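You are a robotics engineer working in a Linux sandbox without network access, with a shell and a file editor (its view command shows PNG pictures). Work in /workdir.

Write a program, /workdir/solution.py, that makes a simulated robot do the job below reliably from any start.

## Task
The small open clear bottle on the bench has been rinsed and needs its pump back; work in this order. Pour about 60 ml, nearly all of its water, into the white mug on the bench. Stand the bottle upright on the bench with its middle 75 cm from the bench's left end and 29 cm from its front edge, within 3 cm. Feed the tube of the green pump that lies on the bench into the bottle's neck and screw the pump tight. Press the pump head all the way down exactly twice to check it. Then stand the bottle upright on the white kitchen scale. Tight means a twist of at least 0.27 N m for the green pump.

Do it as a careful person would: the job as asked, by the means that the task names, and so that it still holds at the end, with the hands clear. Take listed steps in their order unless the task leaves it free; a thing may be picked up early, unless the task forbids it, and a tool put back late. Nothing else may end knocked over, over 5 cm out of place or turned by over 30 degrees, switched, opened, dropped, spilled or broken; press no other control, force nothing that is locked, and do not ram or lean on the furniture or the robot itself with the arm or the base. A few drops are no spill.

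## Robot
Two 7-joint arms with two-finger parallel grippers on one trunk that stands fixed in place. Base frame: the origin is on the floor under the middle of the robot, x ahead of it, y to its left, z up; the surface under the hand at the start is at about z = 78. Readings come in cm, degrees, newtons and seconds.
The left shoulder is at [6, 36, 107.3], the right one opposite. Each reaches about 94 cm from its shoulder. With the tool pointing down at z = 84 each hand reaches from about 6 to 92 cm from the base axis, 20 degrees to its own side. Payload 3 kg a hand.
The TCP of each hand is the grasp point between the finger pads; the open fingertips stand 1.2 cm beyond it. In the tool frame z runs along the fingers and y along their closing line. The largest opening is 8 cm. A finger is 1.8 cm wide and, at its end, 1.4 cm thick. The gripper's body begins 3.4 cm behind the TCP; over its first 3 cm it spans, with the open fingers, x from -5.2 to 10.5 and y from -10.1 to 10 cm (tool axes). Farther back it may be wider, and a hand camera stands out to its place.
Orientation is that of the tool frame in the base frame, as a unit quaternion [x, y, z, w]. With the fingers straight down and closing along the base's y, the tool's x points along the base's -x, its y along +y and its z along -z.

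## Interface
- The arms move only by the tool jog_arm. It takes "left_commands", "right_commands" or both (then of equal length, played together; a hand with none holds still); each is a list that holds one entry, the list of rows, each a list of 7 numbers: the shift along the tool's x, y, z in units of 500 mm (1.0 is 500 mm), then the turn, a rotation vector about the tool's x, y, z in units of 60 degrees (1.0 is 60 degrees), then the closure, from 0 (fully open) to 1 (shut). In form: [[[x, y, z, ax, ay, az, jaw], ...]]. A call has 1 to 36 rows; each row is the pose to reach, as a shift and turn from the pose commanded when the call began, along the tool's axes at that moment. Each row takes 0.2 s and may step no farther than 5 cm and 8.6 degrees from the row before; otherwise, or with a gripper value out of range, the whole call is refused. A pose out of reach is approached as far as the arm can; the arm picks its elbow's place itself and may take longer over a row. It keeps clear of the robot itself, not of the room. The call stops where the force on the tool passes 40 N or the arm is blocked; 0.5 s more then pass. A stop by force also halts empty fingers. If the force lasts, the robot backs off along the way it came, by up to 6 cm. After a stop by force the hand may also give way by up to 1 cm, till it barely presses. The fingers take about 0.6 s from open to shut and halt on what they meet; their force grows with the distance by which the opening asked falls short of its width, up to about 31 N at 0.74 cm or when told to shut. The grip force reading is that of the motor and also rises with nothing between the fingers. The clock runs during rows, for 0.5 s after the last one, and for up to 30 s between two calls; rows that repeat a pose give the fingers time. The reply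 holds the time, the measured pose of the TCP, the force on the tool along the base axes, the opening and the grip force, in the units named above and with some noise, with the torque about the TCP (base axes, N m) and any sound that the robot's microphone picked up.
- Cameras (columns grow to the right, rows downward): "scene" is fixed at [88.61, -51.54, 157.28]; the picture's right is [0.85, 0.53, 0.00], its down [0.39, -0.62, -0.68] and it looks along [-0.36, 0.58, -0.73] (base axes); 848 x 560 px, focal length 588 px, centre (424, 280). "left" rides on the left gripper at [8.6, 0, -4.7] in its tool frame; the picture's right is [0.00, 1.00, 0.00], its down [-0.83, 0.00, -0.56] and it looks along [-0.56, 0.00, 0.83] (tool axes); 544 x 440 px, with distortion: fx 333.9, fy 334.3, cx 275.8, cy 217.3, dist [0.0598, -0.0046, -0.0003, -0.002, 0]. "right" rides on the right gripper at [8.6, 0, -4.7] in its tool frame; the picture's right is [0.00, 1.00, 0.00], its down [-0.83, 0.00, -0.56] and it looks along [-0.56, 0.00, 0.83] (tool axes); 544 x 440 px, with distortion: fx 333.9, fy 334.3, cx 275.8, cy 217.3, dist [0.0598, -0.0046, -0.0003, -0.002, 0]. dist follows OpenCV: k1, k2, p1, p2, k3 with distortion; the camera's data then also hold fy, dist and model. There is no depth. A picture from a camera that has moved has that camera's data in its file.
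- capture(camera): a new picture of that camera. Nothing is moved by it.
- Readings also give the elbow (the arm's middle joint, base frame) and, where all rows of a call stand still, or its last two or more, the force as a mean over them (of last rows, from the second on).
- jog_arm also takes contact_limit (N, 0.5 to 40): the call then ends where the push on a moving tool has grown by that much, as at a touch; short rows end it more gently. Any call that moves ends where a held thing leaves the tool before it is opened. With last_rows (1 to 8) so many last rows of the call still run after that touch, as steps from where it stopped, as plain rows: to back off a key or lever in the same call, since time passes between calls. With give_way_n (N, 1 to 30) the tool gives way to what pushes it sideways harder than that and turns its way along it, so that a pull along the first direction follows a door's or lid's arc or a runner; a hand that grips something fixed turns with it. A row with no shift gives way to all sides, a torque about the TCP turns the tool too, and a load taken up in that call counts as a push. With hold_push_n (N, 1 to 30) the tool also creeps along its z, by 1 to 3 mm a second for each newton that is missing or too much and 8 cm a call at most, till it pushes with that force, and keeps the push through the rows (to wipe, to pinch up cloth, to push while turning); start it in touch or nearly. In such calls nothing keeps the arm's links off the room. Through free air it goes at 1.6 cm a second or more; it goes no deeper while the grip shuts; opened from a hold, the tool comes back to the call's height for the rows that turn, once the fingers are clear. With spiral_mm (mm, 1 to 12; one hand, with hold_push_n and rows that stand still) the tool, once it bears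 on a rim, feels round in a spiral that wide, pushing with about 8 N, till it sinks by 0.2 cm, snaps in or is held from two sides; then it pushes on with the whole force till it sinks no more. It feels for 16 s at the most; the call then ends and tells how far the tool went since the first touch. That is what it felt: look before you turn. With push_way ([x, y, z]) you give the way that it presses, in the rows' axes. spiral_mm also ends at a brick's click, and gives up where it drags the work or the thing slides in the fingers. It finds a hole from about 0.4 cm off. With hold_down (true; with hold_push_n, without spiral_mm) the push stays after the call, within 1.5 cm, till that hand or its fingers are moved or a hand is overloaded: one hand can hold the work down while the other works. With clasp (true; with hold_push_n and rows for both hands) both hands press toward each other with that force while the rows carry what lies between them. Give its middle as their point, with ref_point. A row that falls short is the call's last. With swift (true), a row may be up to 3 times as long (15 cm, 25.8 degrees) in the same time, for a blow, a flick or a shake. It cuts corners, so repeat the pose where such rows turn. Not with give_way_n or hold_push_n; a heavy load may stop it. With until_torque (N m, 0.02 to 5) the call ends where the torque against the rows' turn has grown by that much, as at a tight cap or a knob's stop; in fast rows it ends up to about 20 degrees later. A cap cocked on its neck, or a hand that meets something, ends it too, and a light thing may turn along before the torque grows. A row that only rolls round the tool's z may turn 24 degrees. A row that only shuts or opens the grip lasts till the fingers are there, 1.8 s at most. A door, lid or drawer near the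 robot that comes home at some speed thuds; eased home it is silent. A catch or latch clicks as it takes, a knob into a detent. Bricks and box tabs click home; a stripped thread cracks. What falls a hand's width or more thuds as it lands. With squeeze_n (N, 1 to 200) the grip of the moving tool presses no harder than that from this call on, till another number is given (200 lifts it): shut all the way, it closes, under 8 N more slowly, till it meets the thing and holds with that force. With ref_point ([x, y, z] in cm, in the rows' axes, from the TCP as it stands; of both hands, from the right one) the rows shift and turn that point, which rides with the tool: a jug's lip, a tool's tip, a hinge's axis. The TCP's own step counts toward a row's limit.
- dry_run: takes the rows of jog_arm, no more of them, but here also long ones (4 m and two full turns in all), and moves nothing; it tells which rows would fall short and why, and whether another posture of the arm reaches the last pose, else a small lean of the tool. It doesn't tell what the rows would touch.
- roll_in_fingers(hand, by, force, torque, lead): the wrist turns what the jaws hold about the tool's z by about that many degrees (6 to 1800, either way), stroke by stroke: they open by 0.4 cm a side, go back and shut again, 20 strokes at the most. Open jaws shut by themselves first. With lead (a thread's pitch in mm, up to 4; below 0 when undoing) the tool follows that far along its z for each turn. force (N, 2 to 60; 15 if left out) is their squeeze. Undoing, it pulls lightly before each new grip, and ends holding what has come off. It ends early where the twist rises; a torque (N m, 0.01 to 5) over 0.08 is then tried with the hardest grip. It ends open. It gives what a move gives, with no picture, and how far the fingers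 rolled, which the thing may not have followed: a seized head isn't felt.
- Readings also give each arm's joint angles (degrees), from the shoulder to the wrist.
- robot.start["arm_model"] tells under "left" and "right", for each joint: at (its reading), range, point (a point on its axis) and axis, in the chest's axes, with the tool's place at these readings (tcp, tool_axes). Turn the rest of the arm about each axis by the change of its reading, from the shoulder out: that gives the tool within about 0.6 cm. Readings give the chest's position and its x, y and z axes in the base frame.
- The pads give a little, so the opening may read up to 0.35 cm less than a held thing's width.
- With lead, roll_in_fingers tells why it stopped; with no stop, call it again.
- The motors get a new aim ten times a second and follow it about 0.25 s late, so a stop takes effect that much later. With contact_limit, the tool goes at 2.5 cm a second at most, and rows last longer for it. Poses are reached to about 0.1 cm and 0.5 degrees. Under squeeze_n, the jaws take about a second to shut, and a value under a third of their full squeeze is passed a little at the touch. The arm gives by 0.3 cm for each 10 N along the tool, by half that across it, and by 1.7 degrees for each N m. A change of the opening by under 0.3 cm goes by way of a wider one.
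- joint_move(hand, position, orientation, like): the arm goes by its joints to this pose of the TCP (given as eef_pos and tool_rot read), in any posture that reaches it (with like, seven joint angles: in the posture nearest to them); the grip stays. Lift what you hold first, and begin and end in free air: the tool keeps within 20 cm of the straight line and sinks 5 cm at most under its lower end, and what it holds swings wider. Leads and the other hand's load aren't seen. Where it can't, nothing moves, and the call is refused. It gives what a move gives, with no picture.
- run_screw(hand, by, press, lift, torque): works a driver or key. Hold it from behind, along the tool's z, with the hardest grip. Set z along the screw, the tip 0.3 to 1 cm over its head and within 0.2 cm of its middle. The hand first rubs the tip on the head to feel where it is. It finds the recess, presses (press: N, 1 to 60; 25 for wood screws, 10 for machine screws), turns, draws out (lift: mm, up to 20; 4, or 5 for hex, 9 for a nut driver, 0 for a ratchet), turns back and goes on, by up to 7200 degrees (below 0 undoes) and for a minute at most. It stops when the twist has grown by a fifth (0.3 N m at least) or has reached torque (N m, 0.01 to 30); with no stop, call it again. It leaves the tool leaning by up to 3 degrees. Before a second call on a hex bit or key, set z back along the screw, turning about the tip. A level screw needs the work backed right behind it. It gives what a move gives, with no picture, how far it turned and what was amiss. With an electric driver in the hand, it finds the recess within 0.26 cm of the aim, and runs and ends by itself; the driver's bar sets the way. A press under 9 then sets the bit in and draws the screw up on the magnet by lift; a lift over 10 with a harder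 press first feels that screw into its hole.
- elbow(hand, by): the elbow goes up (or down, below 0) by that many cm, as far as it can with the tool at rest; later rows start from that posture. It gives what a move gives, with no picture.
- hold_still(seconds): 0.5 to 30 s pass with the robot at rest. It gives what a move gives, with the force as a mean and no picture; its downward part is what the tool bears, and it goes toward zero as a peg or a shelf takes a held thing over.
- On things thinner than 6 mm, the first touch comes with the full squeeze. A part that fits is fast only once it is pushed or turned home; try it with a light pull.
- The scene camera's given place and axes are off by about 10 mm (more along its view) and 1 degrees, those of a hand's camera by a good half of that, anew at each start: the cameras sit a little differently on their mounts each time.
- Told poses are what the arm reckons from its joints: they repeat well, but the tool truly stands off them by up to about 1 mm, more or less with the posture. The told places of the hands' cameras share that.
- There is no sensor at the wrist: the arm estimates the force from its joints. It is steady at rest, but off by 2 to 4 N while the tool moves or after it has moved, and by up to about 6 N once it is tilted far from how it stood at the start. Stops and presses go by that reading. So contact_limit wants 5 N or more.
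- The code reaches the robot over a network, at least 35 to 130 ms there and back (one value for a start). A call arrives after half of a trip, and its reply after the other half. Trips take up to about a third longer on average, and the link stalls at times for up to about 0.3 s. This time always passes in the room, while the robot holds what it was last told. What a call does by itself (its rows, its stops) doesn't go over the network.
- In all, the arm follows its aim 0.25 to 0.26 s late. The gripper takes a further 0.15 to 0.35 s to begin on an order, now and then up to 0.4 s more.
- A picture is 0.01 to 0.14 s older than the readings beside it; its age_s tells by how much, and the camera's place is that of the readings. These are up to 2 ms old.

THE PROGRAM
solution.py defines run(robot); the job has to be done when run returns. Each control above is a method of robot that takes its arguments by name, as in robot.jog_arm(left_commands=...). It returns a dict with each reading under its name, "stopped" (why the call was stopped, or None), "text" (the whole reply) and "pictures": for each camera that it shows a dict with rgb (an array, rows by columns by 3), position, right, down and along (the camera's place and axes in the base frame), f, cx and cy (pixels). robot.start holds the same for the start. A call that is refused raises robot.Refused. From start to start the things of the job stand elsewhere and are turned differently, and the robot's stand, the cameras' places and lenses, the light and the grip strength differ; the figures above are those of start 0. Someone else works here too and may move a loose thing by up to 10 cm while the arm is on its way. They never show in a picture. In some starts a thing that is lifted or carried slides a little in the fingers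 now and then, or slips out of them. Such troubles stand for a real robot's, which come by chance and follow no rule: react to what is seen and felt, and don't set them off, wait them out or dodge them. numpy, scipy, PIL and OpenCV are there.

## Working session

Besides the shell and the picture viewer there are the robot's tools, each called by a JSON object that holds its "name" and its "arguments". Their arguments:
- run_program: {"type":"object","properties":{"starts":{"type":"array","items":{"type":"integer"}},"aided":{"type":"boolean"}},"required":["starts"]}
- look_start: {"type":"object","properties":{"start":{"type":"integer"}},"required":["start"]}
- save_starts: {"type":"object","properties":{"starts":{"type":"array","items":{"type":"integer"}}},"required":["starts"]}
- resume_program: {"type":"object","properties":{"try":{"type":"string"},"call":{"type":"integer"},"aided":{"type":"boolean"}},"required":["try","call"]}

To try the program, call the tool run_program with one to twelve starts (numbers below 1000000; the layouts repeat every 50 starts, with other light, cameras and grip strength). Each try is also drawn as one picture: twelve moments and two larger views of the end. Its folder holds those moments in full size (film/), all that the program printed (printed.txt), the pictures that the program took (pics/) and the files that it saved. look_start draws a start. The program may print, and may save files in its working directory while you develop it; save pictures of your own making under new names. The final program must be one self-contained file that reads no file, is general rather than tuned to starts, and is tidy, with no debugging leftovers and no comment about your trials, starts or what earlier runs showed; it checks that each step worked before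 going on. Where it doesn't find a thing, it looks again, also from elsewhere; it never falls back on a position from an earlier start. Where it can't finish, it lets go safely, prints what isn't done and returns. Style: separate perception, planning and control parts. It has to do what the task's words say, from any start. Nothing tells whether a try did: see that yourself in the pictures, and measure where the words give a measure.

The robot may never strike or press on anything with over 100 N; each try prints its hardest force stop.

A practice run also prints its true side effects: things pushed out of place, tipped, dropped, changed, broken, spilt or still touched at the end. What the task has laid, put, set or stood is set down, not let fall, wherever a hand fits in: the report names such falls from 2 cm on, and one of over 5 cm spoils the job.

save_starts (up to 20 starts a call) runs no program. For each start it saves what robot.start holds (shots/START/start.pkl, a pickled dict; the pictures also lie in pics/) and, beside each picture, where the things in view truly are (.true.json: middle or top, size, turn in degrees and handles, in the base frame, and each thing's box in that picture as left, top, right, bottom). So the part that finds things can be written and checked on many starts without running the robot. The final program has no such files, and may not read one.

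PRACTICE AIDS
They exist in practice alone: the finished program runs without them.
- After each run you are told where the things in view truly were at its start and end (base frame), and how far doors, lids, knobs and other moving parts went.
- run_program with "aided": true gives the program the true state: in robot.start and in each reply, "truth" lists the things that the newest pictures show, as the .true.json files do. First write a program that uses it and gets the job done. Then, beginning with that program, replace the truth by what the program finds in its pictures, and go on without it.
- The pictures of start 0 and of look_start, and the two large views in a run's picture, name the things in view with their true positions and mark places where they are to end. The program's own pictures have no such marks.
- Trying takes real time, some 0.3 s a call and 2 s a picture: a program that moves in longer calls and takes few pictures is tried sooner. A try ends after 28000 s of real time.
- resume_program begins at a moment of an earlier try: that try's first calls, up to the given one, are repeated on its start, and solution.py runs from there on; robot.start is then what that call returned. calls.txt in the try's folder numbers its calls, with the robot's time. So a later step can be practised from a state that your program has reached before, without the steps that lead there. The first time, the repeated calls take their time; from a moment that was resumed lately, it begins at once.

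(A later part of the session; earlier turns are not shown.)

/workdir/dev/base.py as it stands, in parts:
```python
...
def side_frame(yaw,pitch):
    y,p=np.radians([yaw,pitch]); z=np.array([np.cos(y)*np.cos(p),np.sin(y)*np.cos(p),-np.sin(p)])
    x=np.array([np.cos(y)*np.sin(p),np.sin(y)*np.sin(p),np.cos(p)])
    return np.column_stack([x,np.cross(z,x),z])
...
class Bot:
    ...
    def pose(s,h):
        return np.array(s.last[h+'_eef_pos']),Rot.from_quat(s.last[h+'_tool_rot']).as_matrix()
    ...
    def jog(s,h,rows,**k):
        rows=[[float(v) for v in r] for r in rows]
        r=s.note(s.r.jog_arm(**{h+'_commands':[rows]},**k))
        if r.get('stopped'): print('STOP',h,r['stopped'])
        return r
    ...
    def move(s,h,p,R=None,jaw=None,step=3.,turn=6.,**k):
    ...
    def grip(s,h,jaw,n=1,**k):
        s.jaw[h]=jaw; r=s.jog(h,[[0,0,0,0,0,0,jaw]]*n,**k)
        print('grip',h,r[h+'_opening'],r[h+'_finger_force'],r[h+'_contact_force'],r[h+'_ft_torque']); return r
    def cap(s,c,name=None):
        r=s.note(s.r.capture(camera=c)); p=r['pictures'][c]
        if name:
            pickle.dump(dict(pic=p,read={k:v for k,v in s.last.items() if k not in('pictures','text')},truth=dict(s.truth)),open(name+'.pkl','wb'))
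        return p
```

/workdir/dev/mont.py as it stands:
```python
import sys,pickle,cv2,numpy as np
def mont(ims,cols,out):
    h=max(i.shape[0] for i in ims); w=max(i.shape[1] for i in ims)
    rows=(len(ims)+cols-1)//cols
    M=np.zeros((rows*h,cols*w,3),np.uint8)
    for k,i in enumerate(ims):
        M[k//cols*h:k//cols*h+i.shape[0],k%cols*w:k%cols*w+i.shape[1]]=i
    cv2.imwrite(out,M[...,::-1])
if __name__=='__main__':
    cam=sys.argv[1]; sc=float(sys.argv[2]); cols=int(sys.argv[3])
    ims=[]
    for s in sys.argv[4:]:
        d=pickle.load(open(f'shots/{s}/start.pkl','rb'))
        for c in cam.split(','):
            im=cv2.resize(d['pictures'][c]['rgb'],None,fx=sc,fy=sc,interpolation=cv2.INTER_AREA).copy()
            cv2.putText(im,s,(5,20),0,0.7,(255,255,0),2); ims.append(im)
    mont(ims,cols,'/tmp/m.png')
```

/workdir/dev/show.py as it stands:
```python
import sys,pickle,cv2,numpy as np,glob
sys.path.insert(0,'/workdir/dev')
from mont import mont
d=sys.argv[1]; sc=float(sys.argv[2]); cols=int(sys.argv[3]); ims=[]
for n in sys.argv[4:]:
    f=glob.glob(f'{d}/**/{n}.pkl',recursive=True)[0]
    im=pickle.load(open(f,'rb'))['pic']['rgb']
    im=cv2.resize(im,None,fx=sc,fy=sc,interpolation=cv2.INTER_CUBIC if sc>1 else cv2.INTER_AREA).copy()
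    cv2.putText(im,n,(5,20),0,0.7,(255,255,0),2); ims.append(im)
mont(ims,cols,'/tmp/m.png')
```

{"name": "resume_program", "arguments": {"try": "runs/004_start0", "call": 38, "aided": true}}

```text
start 0: the program ran to its end; ended at 85 s after 39 calls; force stops 0; side effects: bottle is still touched; bottle/cap is still touched; picture: runs/005_start0/film.png
truly, at the start (base frame, cm): clear bottle middle [55.2, 7.1, 84.4], turned -89.0 degrees; mug middle [87.0, -10.4, 82.7], turned -81.0 degrees; bench top [83.0, -10.0, 78.0], turned -90.0 degrees; green pump head middle [51.0, -19.5, 79.2], slid to -0.0 (shut 0.0, open 1.1); kitchen scale pan top [74.8, 18.0, 79.8], turned -90.0 degrees; kitchen scale tare button middle [64.4, 12.5, 79.9], slid to -0.0 (shut 0.0, open 0.2); green pump middle [59.5, -20.0, 79.4], turned -90.0 degrees; kitchen scale middle [73.0, 18.0, 78.9], turned -90.0 degrees
truly, at the end (base frame, cm): clear bottle middle [61.1, -4.9, 84.4], turned -100.0 degrees; mug middle [87.0, -10.4, 82.7], turned -81.0 degrees; bench top [83.0, -10.0, 78.0], turned -90.0 degrees; green pump head middle [61.7, -4.7, 107.1], slid to -0.0 (shut 0.0, open 1.1); kitchen scale pan top [74.8, 18.0, 79.8], turned -90.0 degrees; green pump middle [61.1, -4.8, 98.6], turned 75.0 degrees; kitchen scale tare button middle [64.4, 12.5, 79.9], slid to -0.0 (shut 0.0, open 0.2); kitchen scale middle [73.0, 18.0, 78.9], turned -90.0 degrees; small funnel middle [83.0, -29.0, 81.6], turned -90.0 degrees; tumbler middle [102.5, -7.0, 82.6], turned -90.0 degrees; shampoo refill bottle middle [102.0, 9.0, 86.8], turned -100.0 degrees; refill bottle cap middle [102.0, 9.0, 95.0], turned -100.0 degrees; tumbler middle [103.0, -20.0, 82.6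], turned -90.0 degrees
truly, parts that move: green pump head slides from 0 (shut) to 11 (open) mm: -0 at the start, -0 to -0 on the way, -0 at the end; kitchen scale tare button slides from 0 (shut) to 2 (open) mm: -0 at the start, -0 to -0 on the way, -0 at the end
 green pump {'centre': [59.5, -20.1, 79.5], 'yaw': -90.0, 'tilt': 90, 'foot_top_z': [77.9, 81.0]}
  TRUE green pump head {'centre': [51.0, -19.6, 79.3], 'handles': [[50.3, -20.1, 79.5]], 'axis': [1.0, 0.0, 0.0], 'now': -0.0}
move right t=62.0 at [ 54.09 -20.06  91.5 ] err [-0.06 -0.06  0.1 ] 0.5 q [15.0, 4.1, 2.7, 144.7, -13.7, 18.0, 30.0] F [1.5, 0.2, -1.3]
  TRUE green pump {'centre': [59.4, -20.0, 91.4], 'yaw': -82.0, 'tilt': 91, 'foot_top_z': [89.8, 93.0]}
  TRUE green pump head {'centre': [50.9, -19.6, 91.1], 'handles': [[50.3, -20.1, 91.3]], 'axis': [1.0, 0.01, 0.01], 'now': -0.0}
move right t=65.6 at [ 58.02 -21.9  102.99] err [ 0.02  0.1  -0.01] 0.3 q [10.2, 1.4, -0.5, 124.0, 23.9, 57.0, 76.0] F [0.1, 0.4, -2.9]
move right t=68.4 at [ 58.02 -22.03 102.97] err [ 0.02 -0.03 -0.03] 0.4 q [3.9, 1.8, -5.8, 138.2, 94.7, 67.5, 41.5] F [-1.0, 2.1, -2.8]
  TRUE green pump {'centre': [58.1, -22.0, 97.7], 'yaw': 75.0, 'tilt': 1, 'foot_top_z': [91.2, 104.1]}
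  TRUE green pump head {'centre': [58.6, -21.8, 106.2], 'handles': [[58.1, -21.9, 106.8]], 'axis': [0.0, -0.01, -1.0], 'now': -0.0}
move left t=72.0 at [ 56.12   3.76 102.98] err [ 0.02 -0.   -0.02] 0.1 q [14.3, 8.1, 14.7, 117.2, 21.9, 50.6, 95.5] F [-2.0, 3.5, -1.2]
move left t=75.4 at [56.13  3.74 90.02] err [ 0.03 -0.02  0.02] 0.2 q [-0.1, 27.4, 21.0, 134.9, 135.9, 69.6, 6.2] F [-4.3, 3.0, 1.0]
move right t=77.2 at [ 61.05  -4.85 104.  ] err [-0.05  0.05  0.  ] 0.3 q [15.0, 9.5, 5.3, 126.4, 110.4, 52.0, 42.1] F [-1.0, 0.7, -3.8]
move left t=78.4 at [55.07  5.55 97.97] err [-0.03  0.06 -0.03] 0.4 q [-2.1, 11.9, 23.1, 141.6, 136.6, 66.3, 15.1] F [-3.8, 3.3, -0.5]
move left t=80.1 at [56.09  3.67 84.21] err [-0.01 -0.09  0.01] 0.4 q [0.5, 37.5, 19.2, 130.8, 134.1, 72.9, 1.3] F [-6.5, 3.8, 1.2]
move left t=82.1 at [60.95 -4.51 84.15] err [ 0.05  0.04 -0.05] 0.1 q [7.1, 44.8, 21.6, 115.1, 139.5, 63.3, 2.4] F [-3.0, 2.6, 0.8]
grip left 4.17 30.4 [-4.4, 3.7, 0.7] [-0.49, 0.4, 0.23]
  TRUE clear bottle {'centre': [61.1, -4.9, 84.4], 'yaw': -100.0, 'tilt': 0, 'foot_top_z': [78.0, 90.8]}
  TRUE green pump {'centre': [61.1, -4.8, 98.6], 'yaw': 75.0, 'tilt': 0, 'foot_top_z': [92.2, 105.1]}
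  TRUE green pump head {'centre': [61.7, -4.7, 107.1], 'handles': [[61.1, -4.7, 107.8]], 'axis': [0.0, 0.0, -1.0], 'now': -0.0}
40 every row is in reach
50 every row is in reach
60 every row is in reach
70 every row is in reach
90 every row is in reach
110 every row is in reach
130 every row is in reach
140 every row is in reach
```

```bash
cd /workdir; head -12 runs/005_start0/printed.txt | cut -c1-220; tail -3 runs/005_start0/calls.txt; python3 dev/show.py runs/005_start0 0.88 4 c0 c1 c2 c3 c5 d0 d1 d2 d4 d5 d6 d7; cp /tmp/m.png /tmp/m1.png; python3 dev/show.py runs/005_start0 1.2 1 d8; cp /tmp/m.png /tmp/m2.png
```

```text
move right t=50.3 at [52.91 -0.54 97.61] err [ 0.01  0.05 -0.06] 0.3 q [39.0, 18.4, 9.3, 111.1, -45.5, 68.4, -54.2] F [0.5, 1.4, 1.4]
move right t=52.6 at [ 52.89  -8.6  103.71] err [-0.01 -0.01  0.04] 0.3 q [24.1, 1.2, 6.2, 122.4, 0.1, 56.3, -66.2] F [1.7, 0.1, -1.1]
move right t=56.6 at [ 54.1  -20.02  94.45] err [-0.05 -0.02  0.05] 0.5 q [16.4, 0.1, 2.0, 143.9, -12.2, 23.5, 29.2] F [0.0, 1.0, 1.5]
move right t=58.0 at [ 54.12 -19.97  83.42] err [-0.03  0.03  0.02] 0.3 q [19.3, 17.0, -3.4, 143.1, -23.4, 6.9, 39.0] F [-1.4, 0.7, -0.5]
move right t=59.4 at [ 54.14 -20.07  79.61] err [-0.01 -0.07 -0.04] 0.6 q [22.7, 23.6, -7.2, 141.2, -25.2, 2.7, 41.8] F [-0.7, 0.4, 0.2]
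grip right 2.77 30.7 [0.1, -0.1, -0.1] [-0.05, 0.16, 0.05]
  TRUE green pump {'centre': [59.5, -20.1, 79.5], 'yaw': -90.0, 'tilt': 90, 'foot_top_z': [77.9, 81.0]}
  TRUE green pump head {'centre': [51.0, -19.6, 79.3], 'handles': [[50.3, -20.1, 79.5]], 'axis': [1.0, 0.0, 0.0], 'now': -0.0}
move right t=62.0 at [ 54.09 -20.06  91.5 ] err [-0.06 -0.06  0.1 ] 0.5 q [15.0, 4.1, 2.7, 144.7, -13.7, 18.0, 30.0] F [1.5, 0.2, -1.3]
  TRUE green pump {'centre': [59.4, -20.0, 91.4], 'yaw': -82.0, 'tilt': 91, 'foot_top_z': [89.8, 93.0]}
  TRUE green pump head {'centre': [50.9, -19.6, 91.1], 'handles': [[50.3, -20.1, 91.3]], 'axis': [1.0, 0.01, 0.01], 'now': -0.0}
move right t=65.6 at [ 58.02 -21.9  102.99] err [ 0.02  0.1  -0.01] 0.3 q [10.2, 1.4, -0.5, 124.0, 23.9, 57.0, 76.0] F [0.1, 0.4, -2.9]
75 84.5 s dry_run
76 84.5 s dry_run
77 84.6 s dry_run
```

View /tmp/m1.png

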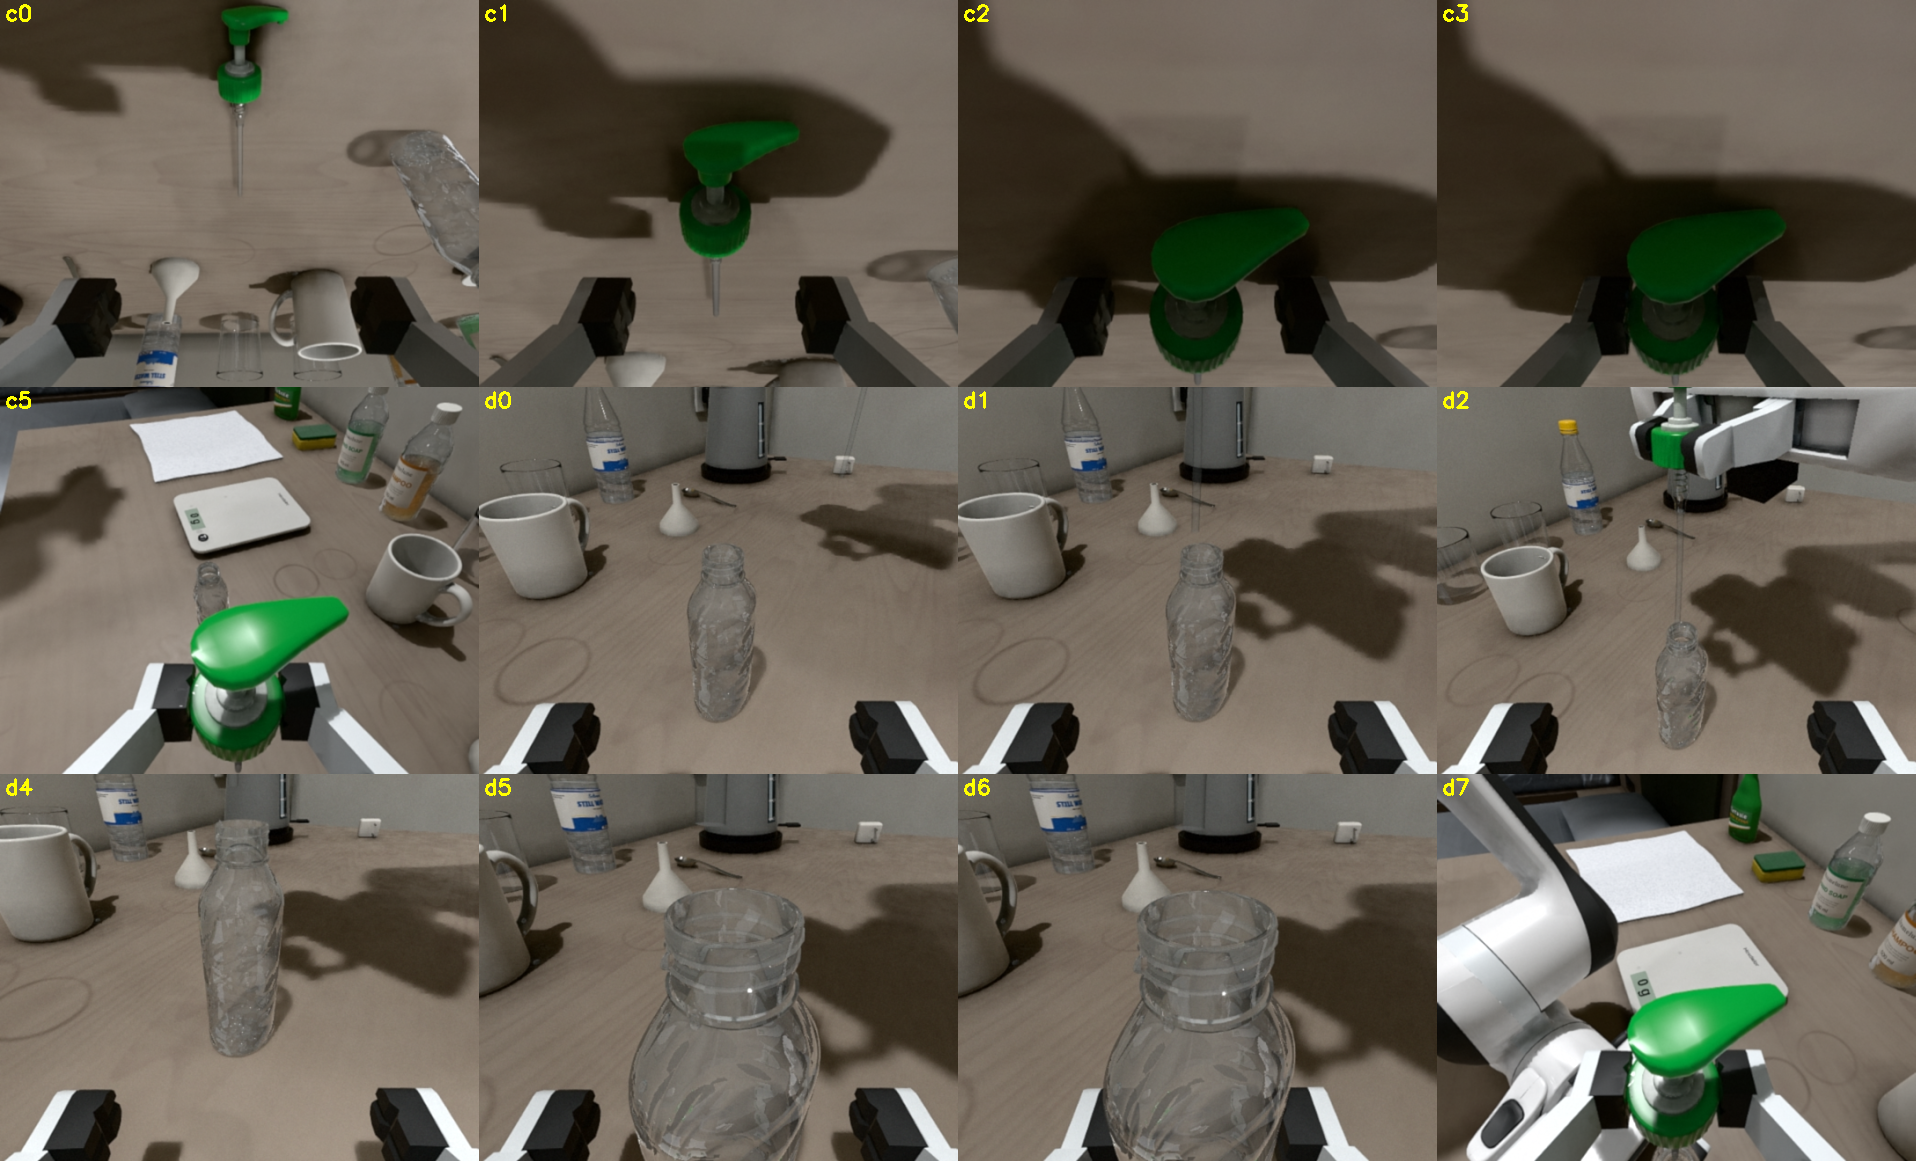

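View /tmp/m2.png

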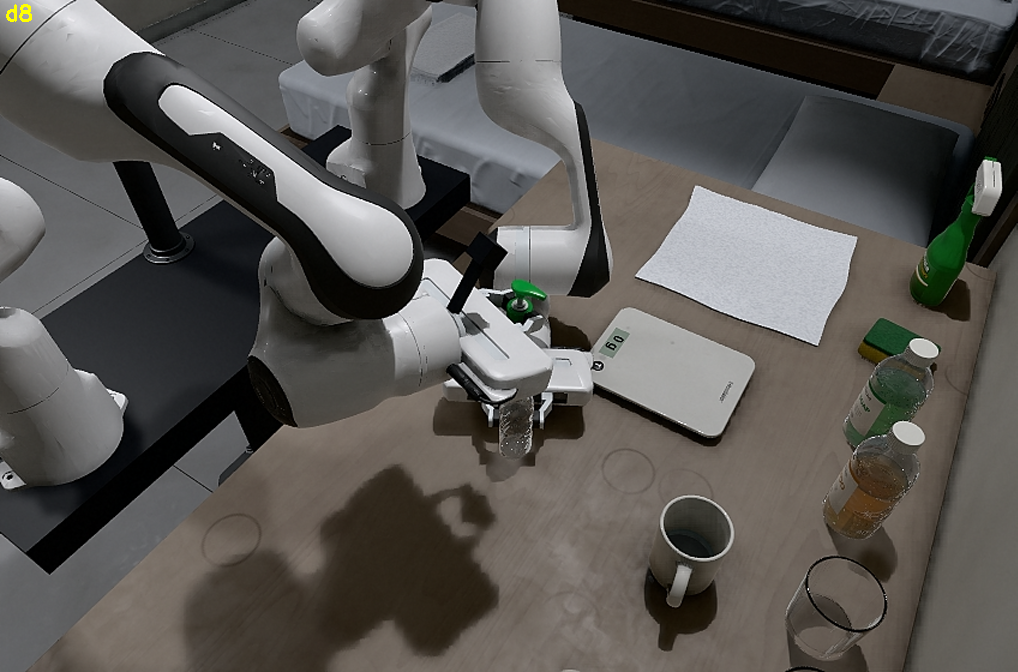

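```bash
cd /workdir; cat > dev/e4.py <<'E'
def tr(b,*ns):
    for n in ns:
        t=b.truth.get(n,{}); print('  TRUE',n,{k:v for k,v in t.items() if k not in('name','size','box','moves','shut_open')})
def snd(r):
    return [l for l in r['text'].split('\n') if not l.startswith(('left','right','t:','chest'))]
def run(robot):
    b=Bot(robot); T=b.truth; h='right'; L='left'; b.jaw={h:1,L:1}; PP=14
    bot=np.array([61.1,-4.9,78])
    b.move(h,bot+[0,0,25.2],side_frame(70,PP)); b.cap(L,'e0')
    b.move(h,bot+[0,0,24.2]); b.cap(L,'e1')
    b.move(h,bot+[0,0,20],step=1,contact_limit=6); b.cap(L,'e2')
    b.move(h,bot+[0,0,16],side_frame(125,PP),step=1); b.cap(L,'e3'); tr(b,'green pump')
    r=b.move(h,bot+[0,0,11.5],side_frame(125,PP),step=.2,contact_limit=6); b.cap(L,'e4'); b.cap(h,'e5'); tr(b,'green pump','clear bottle'); print(snd(r))
    for k in range(9):
        z=b.pose(h)[0][2]
        for yaw in (100,75,50):
            p,R=b.pose(h); a=R.T@Z
            rows=[[0,0,0,*(-a*5*i/60),1] for i in range(1,6)]
            rows=[[*(-a*.02*i/5/50),*r[3:]] for i,r in enumerate(rows,1)]
            r=b.jog(h,rows)
            print(k,yaw,r['right_eef_pos'],'F',r['right_contact_force'],'T',r['right_ft_torque'],'LT',r['left_ft_torque'],r['right_opening'],snd(r))
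        b.cap(L,f'k{k}'); tr(b,'green pump','clear bottle')
        p=b.pose(h)[0]
        b.grip(h,.5)
        b.move(h,np.r_[bot[:2],p[2]-.02],side_frame(125,PP),turn=8)
        b.grip(h,1)
        if k>=5: break
E
cat dev/base.py dev/e4.py > solution.py
```

```text
(no output)
```

{"name": "resume_program", "arguments": {"try": "runs/005_start0", "call": 69, "aided": true}}

```text
start 0: the program ran to its end; ended at 156 s after 53 calls; force stops 0; side effects: bottle is still touched; bottle/cap is still touched; picture: runs/006_start0/film.png
truly, at the start (base frame, cm): clear bottle middle [55.2, 7.1, 84.4], turned -89.0 degrees; mug middle [87.0, -10.4, 82.7], turned -81.0 degrees; bench top [83.0, -10.0, 78.0], turned -90.0 degrees; green pump head middle [51.0, -19.5, 79.2], slid to -0.0 (shut 0.0, open 1.1); kitchen scale pan top [74.8, 18.0, 79.8], turned -90.0 degrees; kitchen scale tare button middle [64.4, 12.5, 79.9], slid to -0.0 (shut 0.0, open 0.2); green pump middle [59.5, -20.0, 79.4], turned -90.0 degrees; kitchen scale middle [73.0, 18.0, 78.9], turned -90.0 degrees
truly, at the end (base frame, cm): clear bottle middle [61.2, -4.9, 84.4], turned -99.0 degrees; mug middle [87.0, -10.4, 82.7], turned -81.0 degrees; bench top [83.0, -10.0, 78.0], turned -90.0 degrees; green pump head middle [61.6, -5.2, 93.7], slid to -0.0 (shut 0.0, open 1.1); kitchen scale pan top [74.8, 18.0, 79.8], turned -90.0 degrees; green pump middle [61.2, -4.9, 85.2], turned 34.0 degrees; kitchen scale tare button middle [64.4, 12.5, 79.9], slid to -0.0 (shut 0.0, open 0.2); kitchen scale middle [73.0, 18.0, 78.9], turned -90.0 degrees; small funnel middle [83.0, -29.0, 81.6], turned -90.0 degrees; tumbler middle [102.5, -7.0, 82.6], turned -90.0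 degrees; shampoo refill bottle middle [102.0, 9.0, 86.8], turned -100.0 degrees; refill bottle cap middle [102.0, 9.0, 95.0], turned -100.0 degrees; tumbler middle [103.0, -20.0, 82.6], turned -90.0 degrees
truly, parts that move: green pump head slides from 0 (shut) to 11 (open) mm: -0 at the start, -0 to -0 on the way, -0 at the end; kitchen scale tare button slides from 0 (shut) to 2 (open) mm: -0 at the start, -0 to -0 on the way, -0 at the end
90.8]}
grip right 3.98 0.0 [-0.7, 0.7, -2.5] [0.09, -0.19, -0.24]
move right t=125.3 at [61.1  -4.91 90.66] err [ 0.   -0.01  0.03] 0.6 q [8.8, 47.2, 3.9, 86.8, 61.0, 94.5, 42.5] F [-1.6, 0.5, -3.9]
grip right 2.77 31.0 [1.1, 0.2, -3.4] [0.21, 0.19, -0.16]
3 100 [61.1, -4.93, 90.6] F [0.1, 2.4, -2.3] T [0.4, 0.33, -0.08] LT [-0.41, 0.35, 0.25] 2.77 []
3 75 [61.12, -4.9, 90.58] F [-0.3, 2.5, -2.7] T [0.5, 0.01, -0.23] LT [-0.52, 0.28, 0.37] 2.77 []
3 50 [61.14, -4.92, 90.55] F [0.3, 0.1, -0.5] T [0.32, 0.26, -0.04] LT [-0.53, 0.3, 0.16] 2.77 []
  TRUE green pump {'centre': [61.2, -4.9, 85.4], 'yaw': -174.0, 'tilt': 0, 'foot_top_z': [78.9, 91.8]}
  TRUE clear bottle {'centre': [61.1, -4.9, 84.4], 'yaw': -99.0, 'tilt': 0, 'foot_top_z': [78.0, 90.8]}
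grip right 3.98 0.0 [-2.4, 0.6, -1.0] [0.12, 0.07, -0.3]
move right t=135.2 at [61.11 -4.96 90.57] err [ 0.01 -0.06  0.04] 0.3 q [7.9, 47.5, 4.9, 86.7, 60.8, 94.4, 42.6] F [1.0, 0.4, -4.4]
grip right 2.77 30.9 [2.0, 1.1, -3.6] [0.31, 0.32, 0.04]
4 100 [61.11, -4.97, 90.59] F [0.5, 1.8, -3.3] T [0.49, 0.04, -0.07] LT [-0.45, 0.49, 0.28] 2.77 []
4 75 [61.12, -4.97, 90.55] F [0.9, 2.5, -3.6] T [0.46, 0.17, -0.03] LT [-0.67, 0.13, 0.37] 2.77 []
4 50 [61.15, -4.96, 90.53] F [-1.2, 1.5, -2.1] T [0.08, -0.12, -0.21] LT [-0.34, 0.5, 0.17] 2.77 []
  TRUE green pump {'centre': [61.2, -4.9, 85.3], 'yaw': 109.0, 'tilt': 0, 'foot_top_z': [78.8, 91.7]}
  TRUE clear bottle {'centre': [61.2, -4.9, 84.4], 'yaw': -99.0, 'tilt': 0, 'foot_top_z': [78.0, 90.8]}
grip right 3.98 0.1 [-0.7, -0.9, -2.2] [0.27, 0.03, -0.21]
move right t=144.8 at [61.02 -4.83 90.51] err [-0.08  0.07  0.  ] 0.4 q [7.5, 47.5, 5.7, 86.8, 60.3, 93.9, 42.5] F [0.9, 0.7, -4.4]
grip right 2.77 31.0 [1.0, 2.6, -3.7] [0.44, 0.36, 0.06]
5 100 [61.06, -4.86, 90.46] F [0.5, 2.4, -3.3] T [0.51, 0.23, 0.17] LT [-0.55, 0.43, 0.39] 2.77 []
5 75 [61.1, -4.86, 90.45] F [0.8, 2.7, -3.4] T [0.55, -0.01, -0.15] LT [-0.51, 0.29, 0.11] 2.77 []
5 50 [61.1, -4.88, 90.43] F [1.8, 3.5, -1.9] T [0.28, -0.3, -0.12] LT [-0.5, 0.32, 0.06] 2.77 []
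  TRUE green pump {'centre': [61.1, -5.0, 85.2], 'yaw': 33.0, 'tilt': 0, 'foot_top_z': [78.8, 91.7]}
  TRUE clear bottle {'centre': [61.1, -4.9, 84.4], 'yaw': -99.0, 'tilt': 0, 'foot_top_z': [78.0, 90.8]}
grip right 3.98 0.1 [0.4, 1.0, -2.1] [0.17, -0.02, -0.11]
move right t=155.2 at [61.14 -4.83 90.46] err [0.04 0.07 0.05] 0.2 q [6.8, 47.6, 6.6, 86.7, 59.8, 93.4, 42.9] F [-0.3, 0.8, -3.8]
grip right 2.8 31.1 [0.0, 1.2, -3.9] [0.45, 0.49, 0.09]
```

```bash
cd /workdir; head -38 runs/006_start0/printed.txt | cut -c1-200; tail -1 runs/006_start0/calls.txt; python3 dev/show.py runs/006_start0 0.88 4 e0 e1 e2 e3 e4 e5 k0 k5; cp /tmp/m.png /tmp/m1.png
```

```text
move right t=85.0 at [ 61.1   -4.89 103.18] err [ 0.    0.01 -0.02] 0.2 q [15.0, 10.3, 5.2, 126.4, 110.7, 52.0, 40.9] F [-1.2, 0.7, -3.8]
move right t=85.8 at [ 61.1   -4.9  102.24] err [0.   0.   0.04] 0.0 q [14.9, 11.4, 5.2, 126.3, 111.3, 52.4, 39.7] F [-1.3, 0.2, -1.3]
move right t=88.1 at [61.13 -4.93 98.  ] err [ 0.03 -0.03  0.  ] 0.1 q [14.5, 16.3, 5.2, 125.9, 113.8, 54.1, 34.6] F [-2.0, 1.3, -1.5]
move right t=90.7 at [60.99 -4.95 93.98] err [-0.11 -0.05 -0.02] 0.3 q [11.0, 43.8, 0.7, 87.8, 63.3, 97.4, 43.9] F [-0.3, 0.4, -3.1]
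  TRUE green pump {'centre': [61.0, -4.8, 88.7], 'yaw': 130.0, 'tilt': 0, 'foot_top_z': [82.2, 95.1]}
STOP right stopped in row 19 (right hand): the force on the tool changed by as much as was asked; the commanded pose now lies on the row's line, as far along as the tool got
move right t=95.1 at [61.15 -4.91 90.94] err [ 0.05 -0.01  1.44] 0.5 q [11.0, 47.0, 0.9, 86.5, 62.8, 96.0, 42.3] F [-1.2, 0.3, -1.9]
  TRUE green pump {'centre': [61.1, -4.8, 85.6], 'yaw': 130.0, 'tilt': 1, 'foot_top_z': [79.2, 92.1]}
  TRUE clear bottle {'centre': [61.2, -4.8, 84.4], 'yaw': -100.0, 'tilt': 1, 'foot_top_z': [78.0, 90.9]}
["stopped in row 19 (right hand): the force on the tool changed by as much as was asked; the commanded pose now lies on the row's line, as far along as the tool got"]
0 100 [61.12, -4.95, 90.93] F [-1.5, 0.1, -3.5] T [0.4, 0.03, -0.08] LT [-0.5, 0.69, 0.29] 2.77 []
0 75 [61.15, -4.88, 90.9] F [-1.5, 1.1, -3.0] T [0.3, 0.05, -0.17] LT [-0.81, 0.5, 0.26] 2.77 []
0 50 [61.1, -4.91, 90.87] F [-2.2, -0.6, -2.9] T [0.2, -0.07, -0.2] LT [-0.72, 0.54, 0.34] 2.77 []
  TRUE green pump {'centre': [61.2, -4.8, 85.6], 'yaw': 55.0, 'tilt': 0, 'foot_top_z': [79.1, 92.0]}
  TRUE clear bottle {'centre': [61.2, -4.8, 84.4], 'yaw': -100.0, 'tilt': 0, 'foot_top_z': [78.0, 90.8]}
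grip right 3.98 0.1 [-2.0, 0.9, -1.0] [0.15, -0.02, -0.45]
move right t=104.7 at [61.12 -4.85 90.79] err [ 0.02  0.05 -0.06] 0.2 q [10.4, 47.1, 1.8, 86.9, 62.8, 95.4, 41.9] F [0.2, -1.3, -3.7]
grip right 2.77 31.3 [1.3, -0.4, -3.5] [0.43, 0.32, -0.24]
1 100 [61.13, -4.93, 90.77] F [0.8, 3.4, -3.6] T [0.55, 0.18, -0.03] LT [-0.33, 0.36, 0.29] 2.77 []
1 75 [61.13, -4.9, 90.74] F [0.3, 1.9, -2.6] T [0.29, -0.05, -0.22] LT [-0.38, 0.25, 0.21] 2.77 []
1 50 [61.18, -4.92, 90.72] F [-0.5, 2.6, -1.5] T [0.15, 0.09, -0.2] LT [-0.54, 0.31, 0.2] 2.77 []
  TRUE green pump {'centre': [61.2, -4.9, 85.5], 'yaw': -21.0, 'tilt': 0, 'foot_top_z': [79.0, 91.9]}
  TRUE clear bottle {'centre': [61.2, -4.9, 84.4], 'yaw': -100.0, 'tilt': 0, 'foot_top_z': [78.0, 90.8]}
grip right 3.98 0.1 [-0.9, 0.9, -1.1] [0.11, -0.1, -0.23]
move right t=115.4 at [61.11 -4.94 90.74] err [ 0.01 -0.04  0.04] 0.2 q [9.4, 47.1, 3.0, 86.8, 61.8, 95.1, 42.4] F [0.6, 0.0, -3.4]
grip right 2.77 31.4 [0.4, 0.8, -4.2] [0.4, 0.42, -0.07]
2 100 [61.13, -4.92, 90.69] F [-0.1, 3.5, -2.5] T [0.37, 0.23, -0.02] LT [-0.49, 0.31, 0.05] 2.77 []
2 75 [61.09, -4.9, 90.66] F [0.7, 3.2, -3.9] T [0.36, -0.01, -0.29] LT [-0.44, 0.29, 0.27] 2.77 []
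2 50 [61.09, -4.95, 90.65] F [-0.3, 3.9, -1.6] T [0.3, -0.09, -0.32] LT [-0.45, 0.3, 0.18] 2.77 []
  TRUE green pump {'centre': [61.1, -4.9, 85.4], 'yaw': -97.0, 'tilt': 0, 'foot_top_z': [79.0, 91.9]}
  TRUE clear bottle {'centre': [61.1, -4.9, 84.4], 'yaw': -100.0, 'tilt': 0, 'foot_top_z': [78.0, 90.8]}
grip right 3.98 0.0 [-0.7, 0.7, -2.5] [0.09, -0.19, -0.24]
move right t=125.3 at [61.1  -4.91 90.66] err [ 0.   -0.01  0.03] 0.6 q [8.8, 47.2, 3.9, 86.8, 61.0, 94.5, 42.5] F [-1.6, 0.5, -3.9]
grip right 2.77 31.0 [1.1, 0.2, -3.4] [0.21, 0.19, -0.16]
3 100 [61.1, -4.93, 90.6] F [0.1, 2.4, -2.3] T [0.4, 0.33, -0.08] LT [-0.41, 0.35, 0.25] 2.77 []
3 75 [61.12, -4.9, 90.58] F [-0.3, 2.5, -2.7] T [0.5, 0.01, -0.23] LT [-0.52, 0.28, 0.37] 2.77 []
3 50 [61.14, -4.92, 90.55] F [0.3, 0.1, -0.5] T [0.32, 0.26, -0.04] LT [-0.53, 0.3, 0.16] 2.77 []
  TRUE green pump {'centre': [61.2, -4.9, 85.4], 'yaw': -174.0, 'tilt': 0, 'foot_top_z': [78.9, 91.8]}
122 156.4 s jog_arm
```

View /tmp/m1.png

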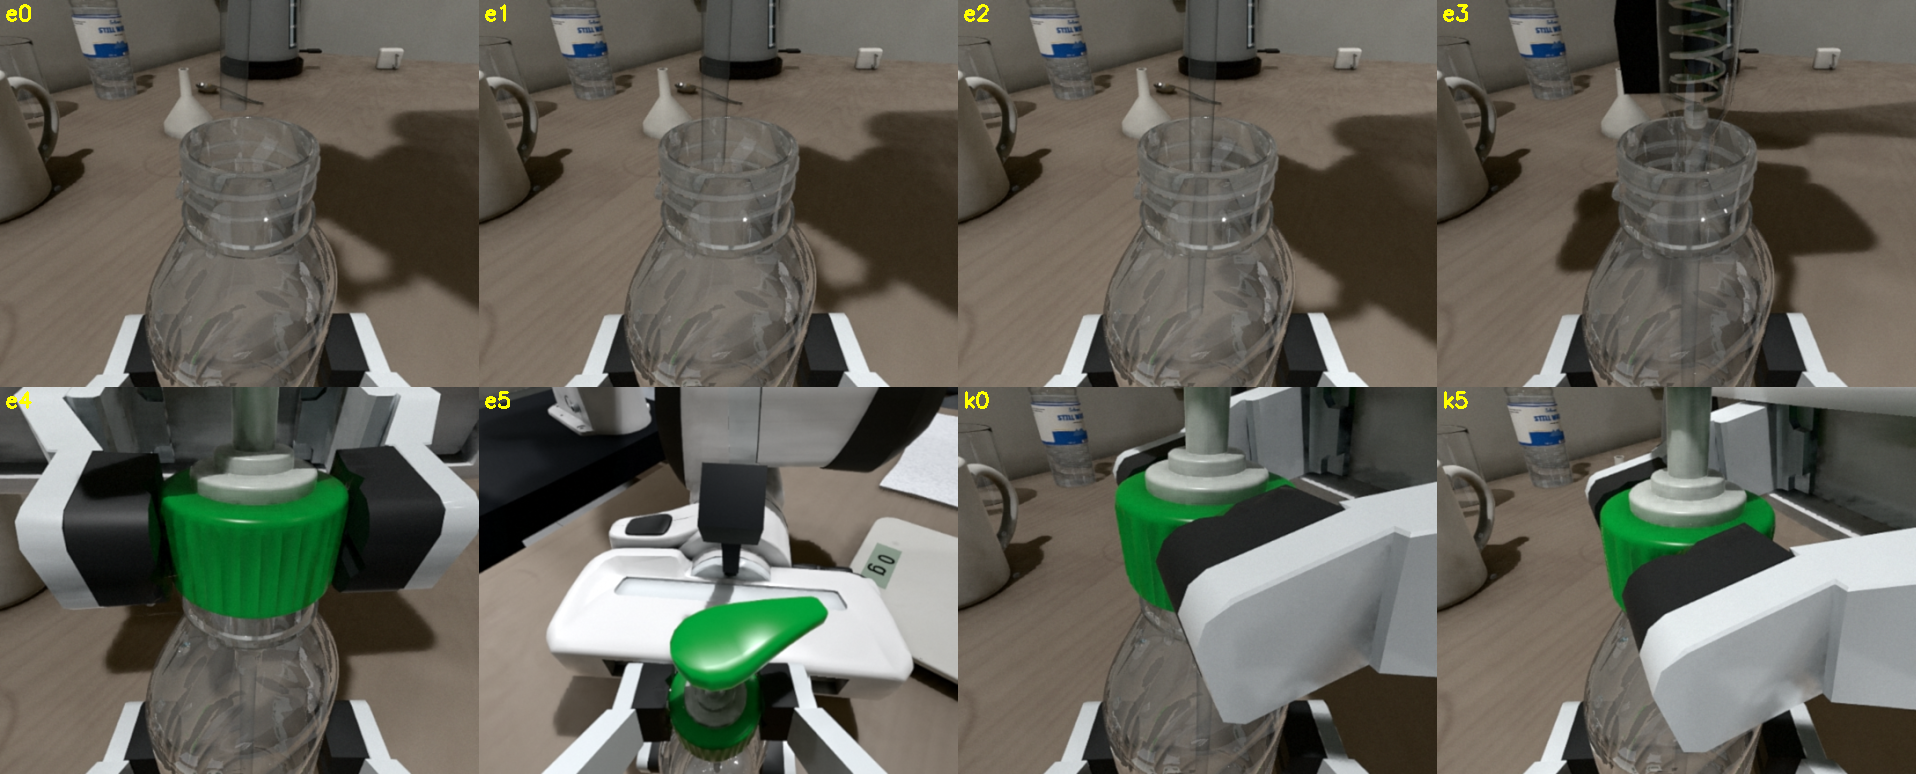

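```bash
cd /workdir; cat > dev/e5.py <<'E'
def tr(b,*ns):
    for n in ns:
        t=b.truth.get(n,{}); print('  TRUE',n,{k:v for k,v in t.items() if k not in('name','size','box','moves','shut_open')})
def snd(r):
    return [l for l in r['text'].split('\n') if not l.startswith(('left','right','t:','chest'))]
def run(robot):
    b=Bot(robot); T=b.truth; h='right'; L='left'; b.jaw={h:1,L:1}; PP=14
    bot=np.array([61.1,-4.9,78])
    for k in range(4):
        for yaw in (110,95,80,65,50):
            p,R=b.pose(h); a=R.T@Z
            rows=[[0,0,0,*(-a*5*i/60),1] for i in range(1,4)]
            rows=[[*(-a*.012*i/3/50),*r[3:]] for i,r in enumerate(rows,1)]
            r=b.jog(h,rows+[rows[-1]]*2); p,R=b.pose(h)
            b.cap(h,f'k{k}_{yaw}')
            print(k,yaw,'%.1f'%np.degrees(np.arctan2(R[1,2],R[0,2])),'pump',T['green pump']['yaw'],'bot',T.get('clear bottle',{}).get('yaw'),r['right_eef_pos'],'F',r['right_contact_force'],'T',r['right_ft_torque'],'LT',r['left_ft_torque'],r['right_opening'],r['left_opening'],snd(r))
        b.cap(L,f'k{k}'); tr(b,'green pump','clear bottle')
        p=b.pose(h)[0]
        b.grip(h,.5)
        b.move(h,np.r_[bot[:2],p[2]-.0],side_frame(125,PP),turn=8)
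        b.grip(h,1)
E
cat dev/base.py dev/e5.py > solution.py
```

```text
(no output)
```

{"name": "resume_program", "arguments": {"try": "runs/006_start0", "call": 122, "aided": true}}

```text
start 0: the program ran to its end; ended at 214 s after 56 calls; force stops 0; side effects: bottle is still touched; picture: runs/007_start0/film.png
truly, at the start (base frame, cm): clear bottle middle [55.2, 7.1, 84.4], turned -89.0 degrees; mug middle [87.0, -10.4, 82.7], turned -81.0 degrees; bench top [83.0, -10.0, 78.0], turned -90.0 degrees; green pump head middle [51.0, -19.5, 79.2], slid to -0.0 (shut 0.0, open 1.1); kitchen scale pan top [74.8, 18.0, 79.8], turned -90.0 degrees; kitchen scale tare button middle [64.4, 12.5, 79.9], slid to -0.0 (shut 0.0, open 0.2); green pump middle [59.5, -20.0, 79.4], turned -90.0 degrees; kitchen scale middle [73.0, 18.0, 78.9], turned -90.0 degrees
truly, at the end (base frame, cm): clear bottle middle [60.9, -4.5, 84.6], turned -84.0 degrees; mug middle [87.0, -10.4, 82.7], turned -81.0 degrees; bench top [83.0, -10.0, 78.0], turned -90.0 degrees; green pump head middle [58.8, -2.4, 93.4], slid to -0.0 (shut 0.0, open 1.1); kitchen scale pan top [74.8, 18.0, 79.8], turned -90.0 degrees; green pump middle [60.7, -4.3, 85.3], turned -31.0 degrees; kitchen scale tare button middle [64.4, 12.5, 79.9], slid to -0.0 (shut 0.0, open 0.2); kitchen scale middle [73.0, 18.0, 78.9], turned -90.0 degrees; tumbler middle [102.5, -7.0, 82.6], turned -90.0 degrees; shampoo refill bottle middle [102.0, 9.0, 86.8], turned -100.0 degrees; refill bottle cap middle [102.0, 9.0, 95.0], turned -100.0 degrees; tumbler middle [103.0, -20.0, 82.6], turned -90.0 degrees
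truly, parts that move: green pump head slides from 0 (shut) to 11 (open) mm: -0 at the start, -0 to -0 on the way, -0 at the end; kitchen scale tare button slides from 0 (shut) to 2 (open) mm: -0 at the start, -0 to -0 on the way, -0 at the end
: 1, 'foot_top_z': [78.0, 90.8]}
grip right 3.98 0.1 [-1.3, -0.2, -1.4] [0.21, 0.02, -0.32]
move right t=182.4 at [60.9  -4.91 90.3 ] err [-0.2  -0.01 -0.1 ] 1.3 q [4.7, 47.0, 9.2, 88.7, 59.3, 91.2, 43.2] F [-0.4, 1.6, -3.2]
grip right 2.77 30.7 [2.1, 2.5, -3.5] [0.26, 0.31, 0.03]
2 110 109.7 pump -55.0 bot -105.0 [60.89, -4.86, 90.38] F [2.3, 2.9, -2.9] T [0.46, 0.42, 0.33] LT [-0.47, 0.18, -0.24] 2.8 4.2 []
2 95 95.1 pump -56.0 bot -105.0 [60.99, -5.01, 90.36] F [3.3, 0.4, -2.3] T [0.56, 0.07, 0.53] LT [-0.48, 0.44, -0.4] 2.77 4.2 []
2 80 79.8 pump -55.0 bot -105.0 [61.01, -4.85, 90.37] F [4.4, 1.5, -2.1] T [0.36, -0.15, 0.28] LT [-0.57, 0.29, -0.28] 2.8 4.2 []
2 65 64.5 pump -56.0 bot -105.0 [61.07, -4.73, 90.39] F [5.9, 3.4, -2.6] T [0.38, -0.37, 0.35] LT [-0.41, 0.13, -0.41] 2.8 4.2 []
2 50 49.5 pump -56.0 bot -105.0 [61.24, -4.7, 90.42] F [9.1, 4.8, -0.6] T [0.2, -0.17, 0.22] LT [-0.32, -0.12, -0.43] 2.72 4.2 []
  TRUE green pump {'centre': [60.7, -5.4, 85.2], 'yaw': -56.0, 'tilt': 1, 'foot_top_z': [78.7, 91.6]}
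  TRUE clear bottle {'centre': [60.7, -5.4, 84.4], 'yaw': -105.0, 'tilt': 1, 'foot_top_z': [78.0, 90.9]}
grip right 4.0 0.0 [-1.3, 2.2, -1.3] [0.03, -0.11, -0.3]
move right t=196.9 at [60.6  -5.47 90.35] err [-0.5  -0.57 -0.07] 1.9 q [2.7, 46.2, 11.0, 90.4, 58.3, 90.1, 43.3] F [4.3, 0.3, -2.0]
grip right 2.77 30.8 [9.0, 3.6, -3.9] [0.41, 0.14, -0.28]
3 110 109.4 pump -55.0 bot -105.0 [60.58, -5.24, 90.35] F [9.4, 5.0, -1.8] T [0.5, 0.22, 0.48] LT [-0.53, 0.08, -0.24] 2.8 4.2 []
3 95 94.7 pump -56.0 bot -105.0 [60.51, -5.05, 90.37] F [8.2, 7.3, -3.6] T [0.74, -0.13, 0.5] LT [-0.39, 0.17, -0.24] 2.77 4.2 []
3 80 79.4 pump -56.0 bot -106.0 [60.61, -4.94, 90.42] F [10.6, 8.7, -2.9] T [0.44, -0.07, 0.4] LT [-0.06, -0.01, -0.27] 2.74 4.2 []
3 65 64.4 pump -56.0 bot -106.0 [60.83, -4.84, 90.45] F [10.9, 10.2, -1.4] T [0.22, -0.14, 0.04] LT [0.07, -0.28, 0.06] 2.58 4.23 []
3 50 48.9 pump -56.0 bot -106.0 [61.07, -4.82, 90.5] F [14.7, 9.5, -1.8] T [0.39, -0.15, 0.17] LT [-0.21, -0.4, -0.11] 2.27 4.26 []
  TRUE green pump {'centre': [60.4, -5.8, 85.3], 'yaw': -56.0, 'tilt': 3, 'foot_top_z': [78.7, 91.8]}
  TRUE clear bottle {'centre': [60.4, -5.8, 84.5], 'yaw': -106.0, 'tilt': 4, 'foot_top_z': [78.0, 91.1]}
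grip right 3.98 0.2 [-1.3, 1.6, -1.7] [0.25, 0.0, -0.44]
move right t=212.0 at [60.46 -6.55 90.48] err [-0.64 -1.65 -0.02] 2.8 q [0.6, 45.5, 12.5, 91.6, 56.7, 89.6, 44.3] F [14.7, -3.2, 1.3]
grip right 0.0 16.3 [2.6, -0.9, -0.7] [0.52, 0.21, -0.22]
```

```bash
cd /workdir; cat runs/007_start0/printed.txt | cut -c1-220 | head -30
```

```text
0 110 110.3 pump 19.0 bot -99.0 [61.18, -4.88, 90.48] F [-0.9, 2.9, -2.6] T [0.24, 0.34, 0.04] LT [-0.6, 0.36, 0.25] 2.8 4.14 []
0 95 95.3 pump 4.0 bot -99.0 [61.15, -4.85, 90.47] F [0.0, -0.4, -3.5] T [0.4, 0.27, -0.11] LT [-0.69, 0.19, 0.2] 2.8 4.14 []
0 80 80.3 pump -11.0 bot -99.0 [61.16, -4.85, 90.46] F [1.5, 1.9, -3.3] T [0.34, -0.02, -0.16] LT [-0.71, 0.28, 0.41] 2.8 4.14 []
0 65 65.6 pump -26.0 bot -99.0 [61.19, -4.86, 90.44] F [-0.9, 0.9, -2.3] T [0.31, -0.09, -0.13] LT [-0.43, 0.45, 0.1] 2.8 4.14 []
0 50 50.9 pump -41.0 bot -99.0 [61.14, -4.87, 90.39] F [0.6, 2.0, -1.6] T [0.11, 0.06, -0.02] LT [-0.59, 0.37, -0.07] 2.8 4.14 []
  TRUE green pump {'centre': [61.1, -4.9, 85.2], 'yaw': -41.0, 'tilt': 0, 'foot_top_z': [78.7, 91.6]}
  TRUE clear bottle {'centre': [61.1, -4.9, 84.4], 'yaw': -99.0, 'tilt': 0, 'foot_top_z': [78.0, 90.8]}
grip right 3.98 0.1 [-0.1, 1.3, -1.2] [-0.05, 0.17, -0.17]
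move right t=168.5 at [61.04 -4.95 90.43] err [-0.06 -0.05  0.04] 0.6 q [6.5, 47.3, 6.9, 87.3, 59.6, 92.8, 43.1] F [0.0, 0.8, -4.1]
grip right 2.8 30.8 [0.6, 0.9, -3.4] [0.53, 0.21, -0.24]
1 110 110.6 pump -48.0 bot -99.0 [61.08, -4.83, 90.45] F [0.7, 2.1, -4.3] T [0.53, 0.23, 0.24] LT [-0.52, 0.39, -0.13] 2.77 4.14 []
1 95 95.9 pump -55.0 bot -105.0 [61.14, -4.95, 90.42] F [1.5, 2.0, 1.0] T [0.37, 0.13, 0.46] LT [-0.54, 0.43, -0.29] 2.77 4.2 []
1 80 80.4 pump -55.0 bot -104.0 [61.15, -5.14, 90.39] F [1.5, -1.1, -1.2] T [0.16, 0.02, 0.29] LT [-0.72, 0.17, -0.21] 2.77 4.2 []
1 65 65.6 pump -55.0 bot -105.0 [61.13, -4.98, 90.39] F [1.9, -0.1, -0.2] T [0.29, -0.01, 0.3] LT [-0.57, 0.38, -0.23] 2.77 4.2 []
1 50 50.6 pump -55.0 bot -105.0 [61.2, -4.9, 90.4] F [1.7, 2.7, 0.8] T [-0.1, -0.08, -0.2] LT [-0.37, 0.34, -0.02] 2.77 4.2 []
  TRUE green pump {'centre': [61.0, -5.2, 85.1], 'yaw': -55.0, 'tilt': 1, 'foot_top_z': [78.7, 91.6]}
  TRUE clear bottle {'centre': [61.1, -5.2, 84.4], 'yaw': -105.0, 'tilt': 1, 'foot_top_z': [78.0, 90.8]}
grip right 3.98 0.1 [-1.3, -0.2, -1.4] [0.21, 0.02, -0.32]
move right t=182.4 at [60.9  -4.91 90.3 ] err [-0.2  -0.01 -0.1 ] 1.3 q [4.7, 47.0, 9.2, 88.7, 59.3, 91.2, 43.2] F [-0.4, 1.6, -3.2]
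grip right 2.77 30.7 [2.1, 2.5, -3.5] [0.26, 0.31, 0.03]
2 110 109.7 pump -55.0 bot -105.0 [60.89, -4.86, 90.38] F [2.3, 2.9, -2.9] T [0.46, 0.42, 0.33] LT [-0.47, 0.18, -0.24] 2.8 4.2 []
2 95 95.1 pump -56.0 bot -105.0 [60.99, -5.01, 90.36] F [3.3, 0.4, -2.3] T [0.56, 0.07, 0.53] LT [-0.48, 0.44, -0.4] 2.77 4.2 []
2 80 79.8 pump -55.0 bot -105.0 [61.01, -4.85, 90.37] F [4.4, 1.5, -2.1] T [0.36, -0.15, 0.28] LT [-0.57, 0.29, -0.28] 2.8 4.2 []
2 65 64.5 pump -56.0 bot -105.0 [61.07, -4.73, 90.39] F [5.9, 3.4, -2.6] T [0.38, -0.37, 0.35] LT [-0.41, 0.13, -0.41] 2.8 4.2 []
2 50 49.5 pump -56.0 bot -105.0 [61.24, -4.7, 90.42] F [9.1, 4.8, -0.6] T [0.2, -0.17, 0.22] LT [-0.32, -0.12, -0.43] 2.72 4.2 []
  TRUE green pump {'centre': [60.7, -5.4, 85.2], 'yaw': -56.0, 'tilt': 1, 'foot_top_z': [78.7, 91.6]}
  TRUE clear bottle {'centre': [60.7, -5.4, 84.4], 'yaw': -105.0, 'tilt': 1, 'foot_top_z': [78.0, 90.9]}
grip right 4.0 0.0 [-1.3, 2.2, -1.3] [0.03, -0.11, -0.3]
move right t=196.9 at [60.6  -5.47 90.35] err [-0.5  -0.57 -0.07] 1.9 q [2.7, 46.2, 11.0, 90.4, 58.3, 90.1, 43.3] F [4.3, 0.3, -2.0]
grip right 2.77 30.8 [9.0, 3.6, -3.9] [0.41, 0.14, -0.28]
```

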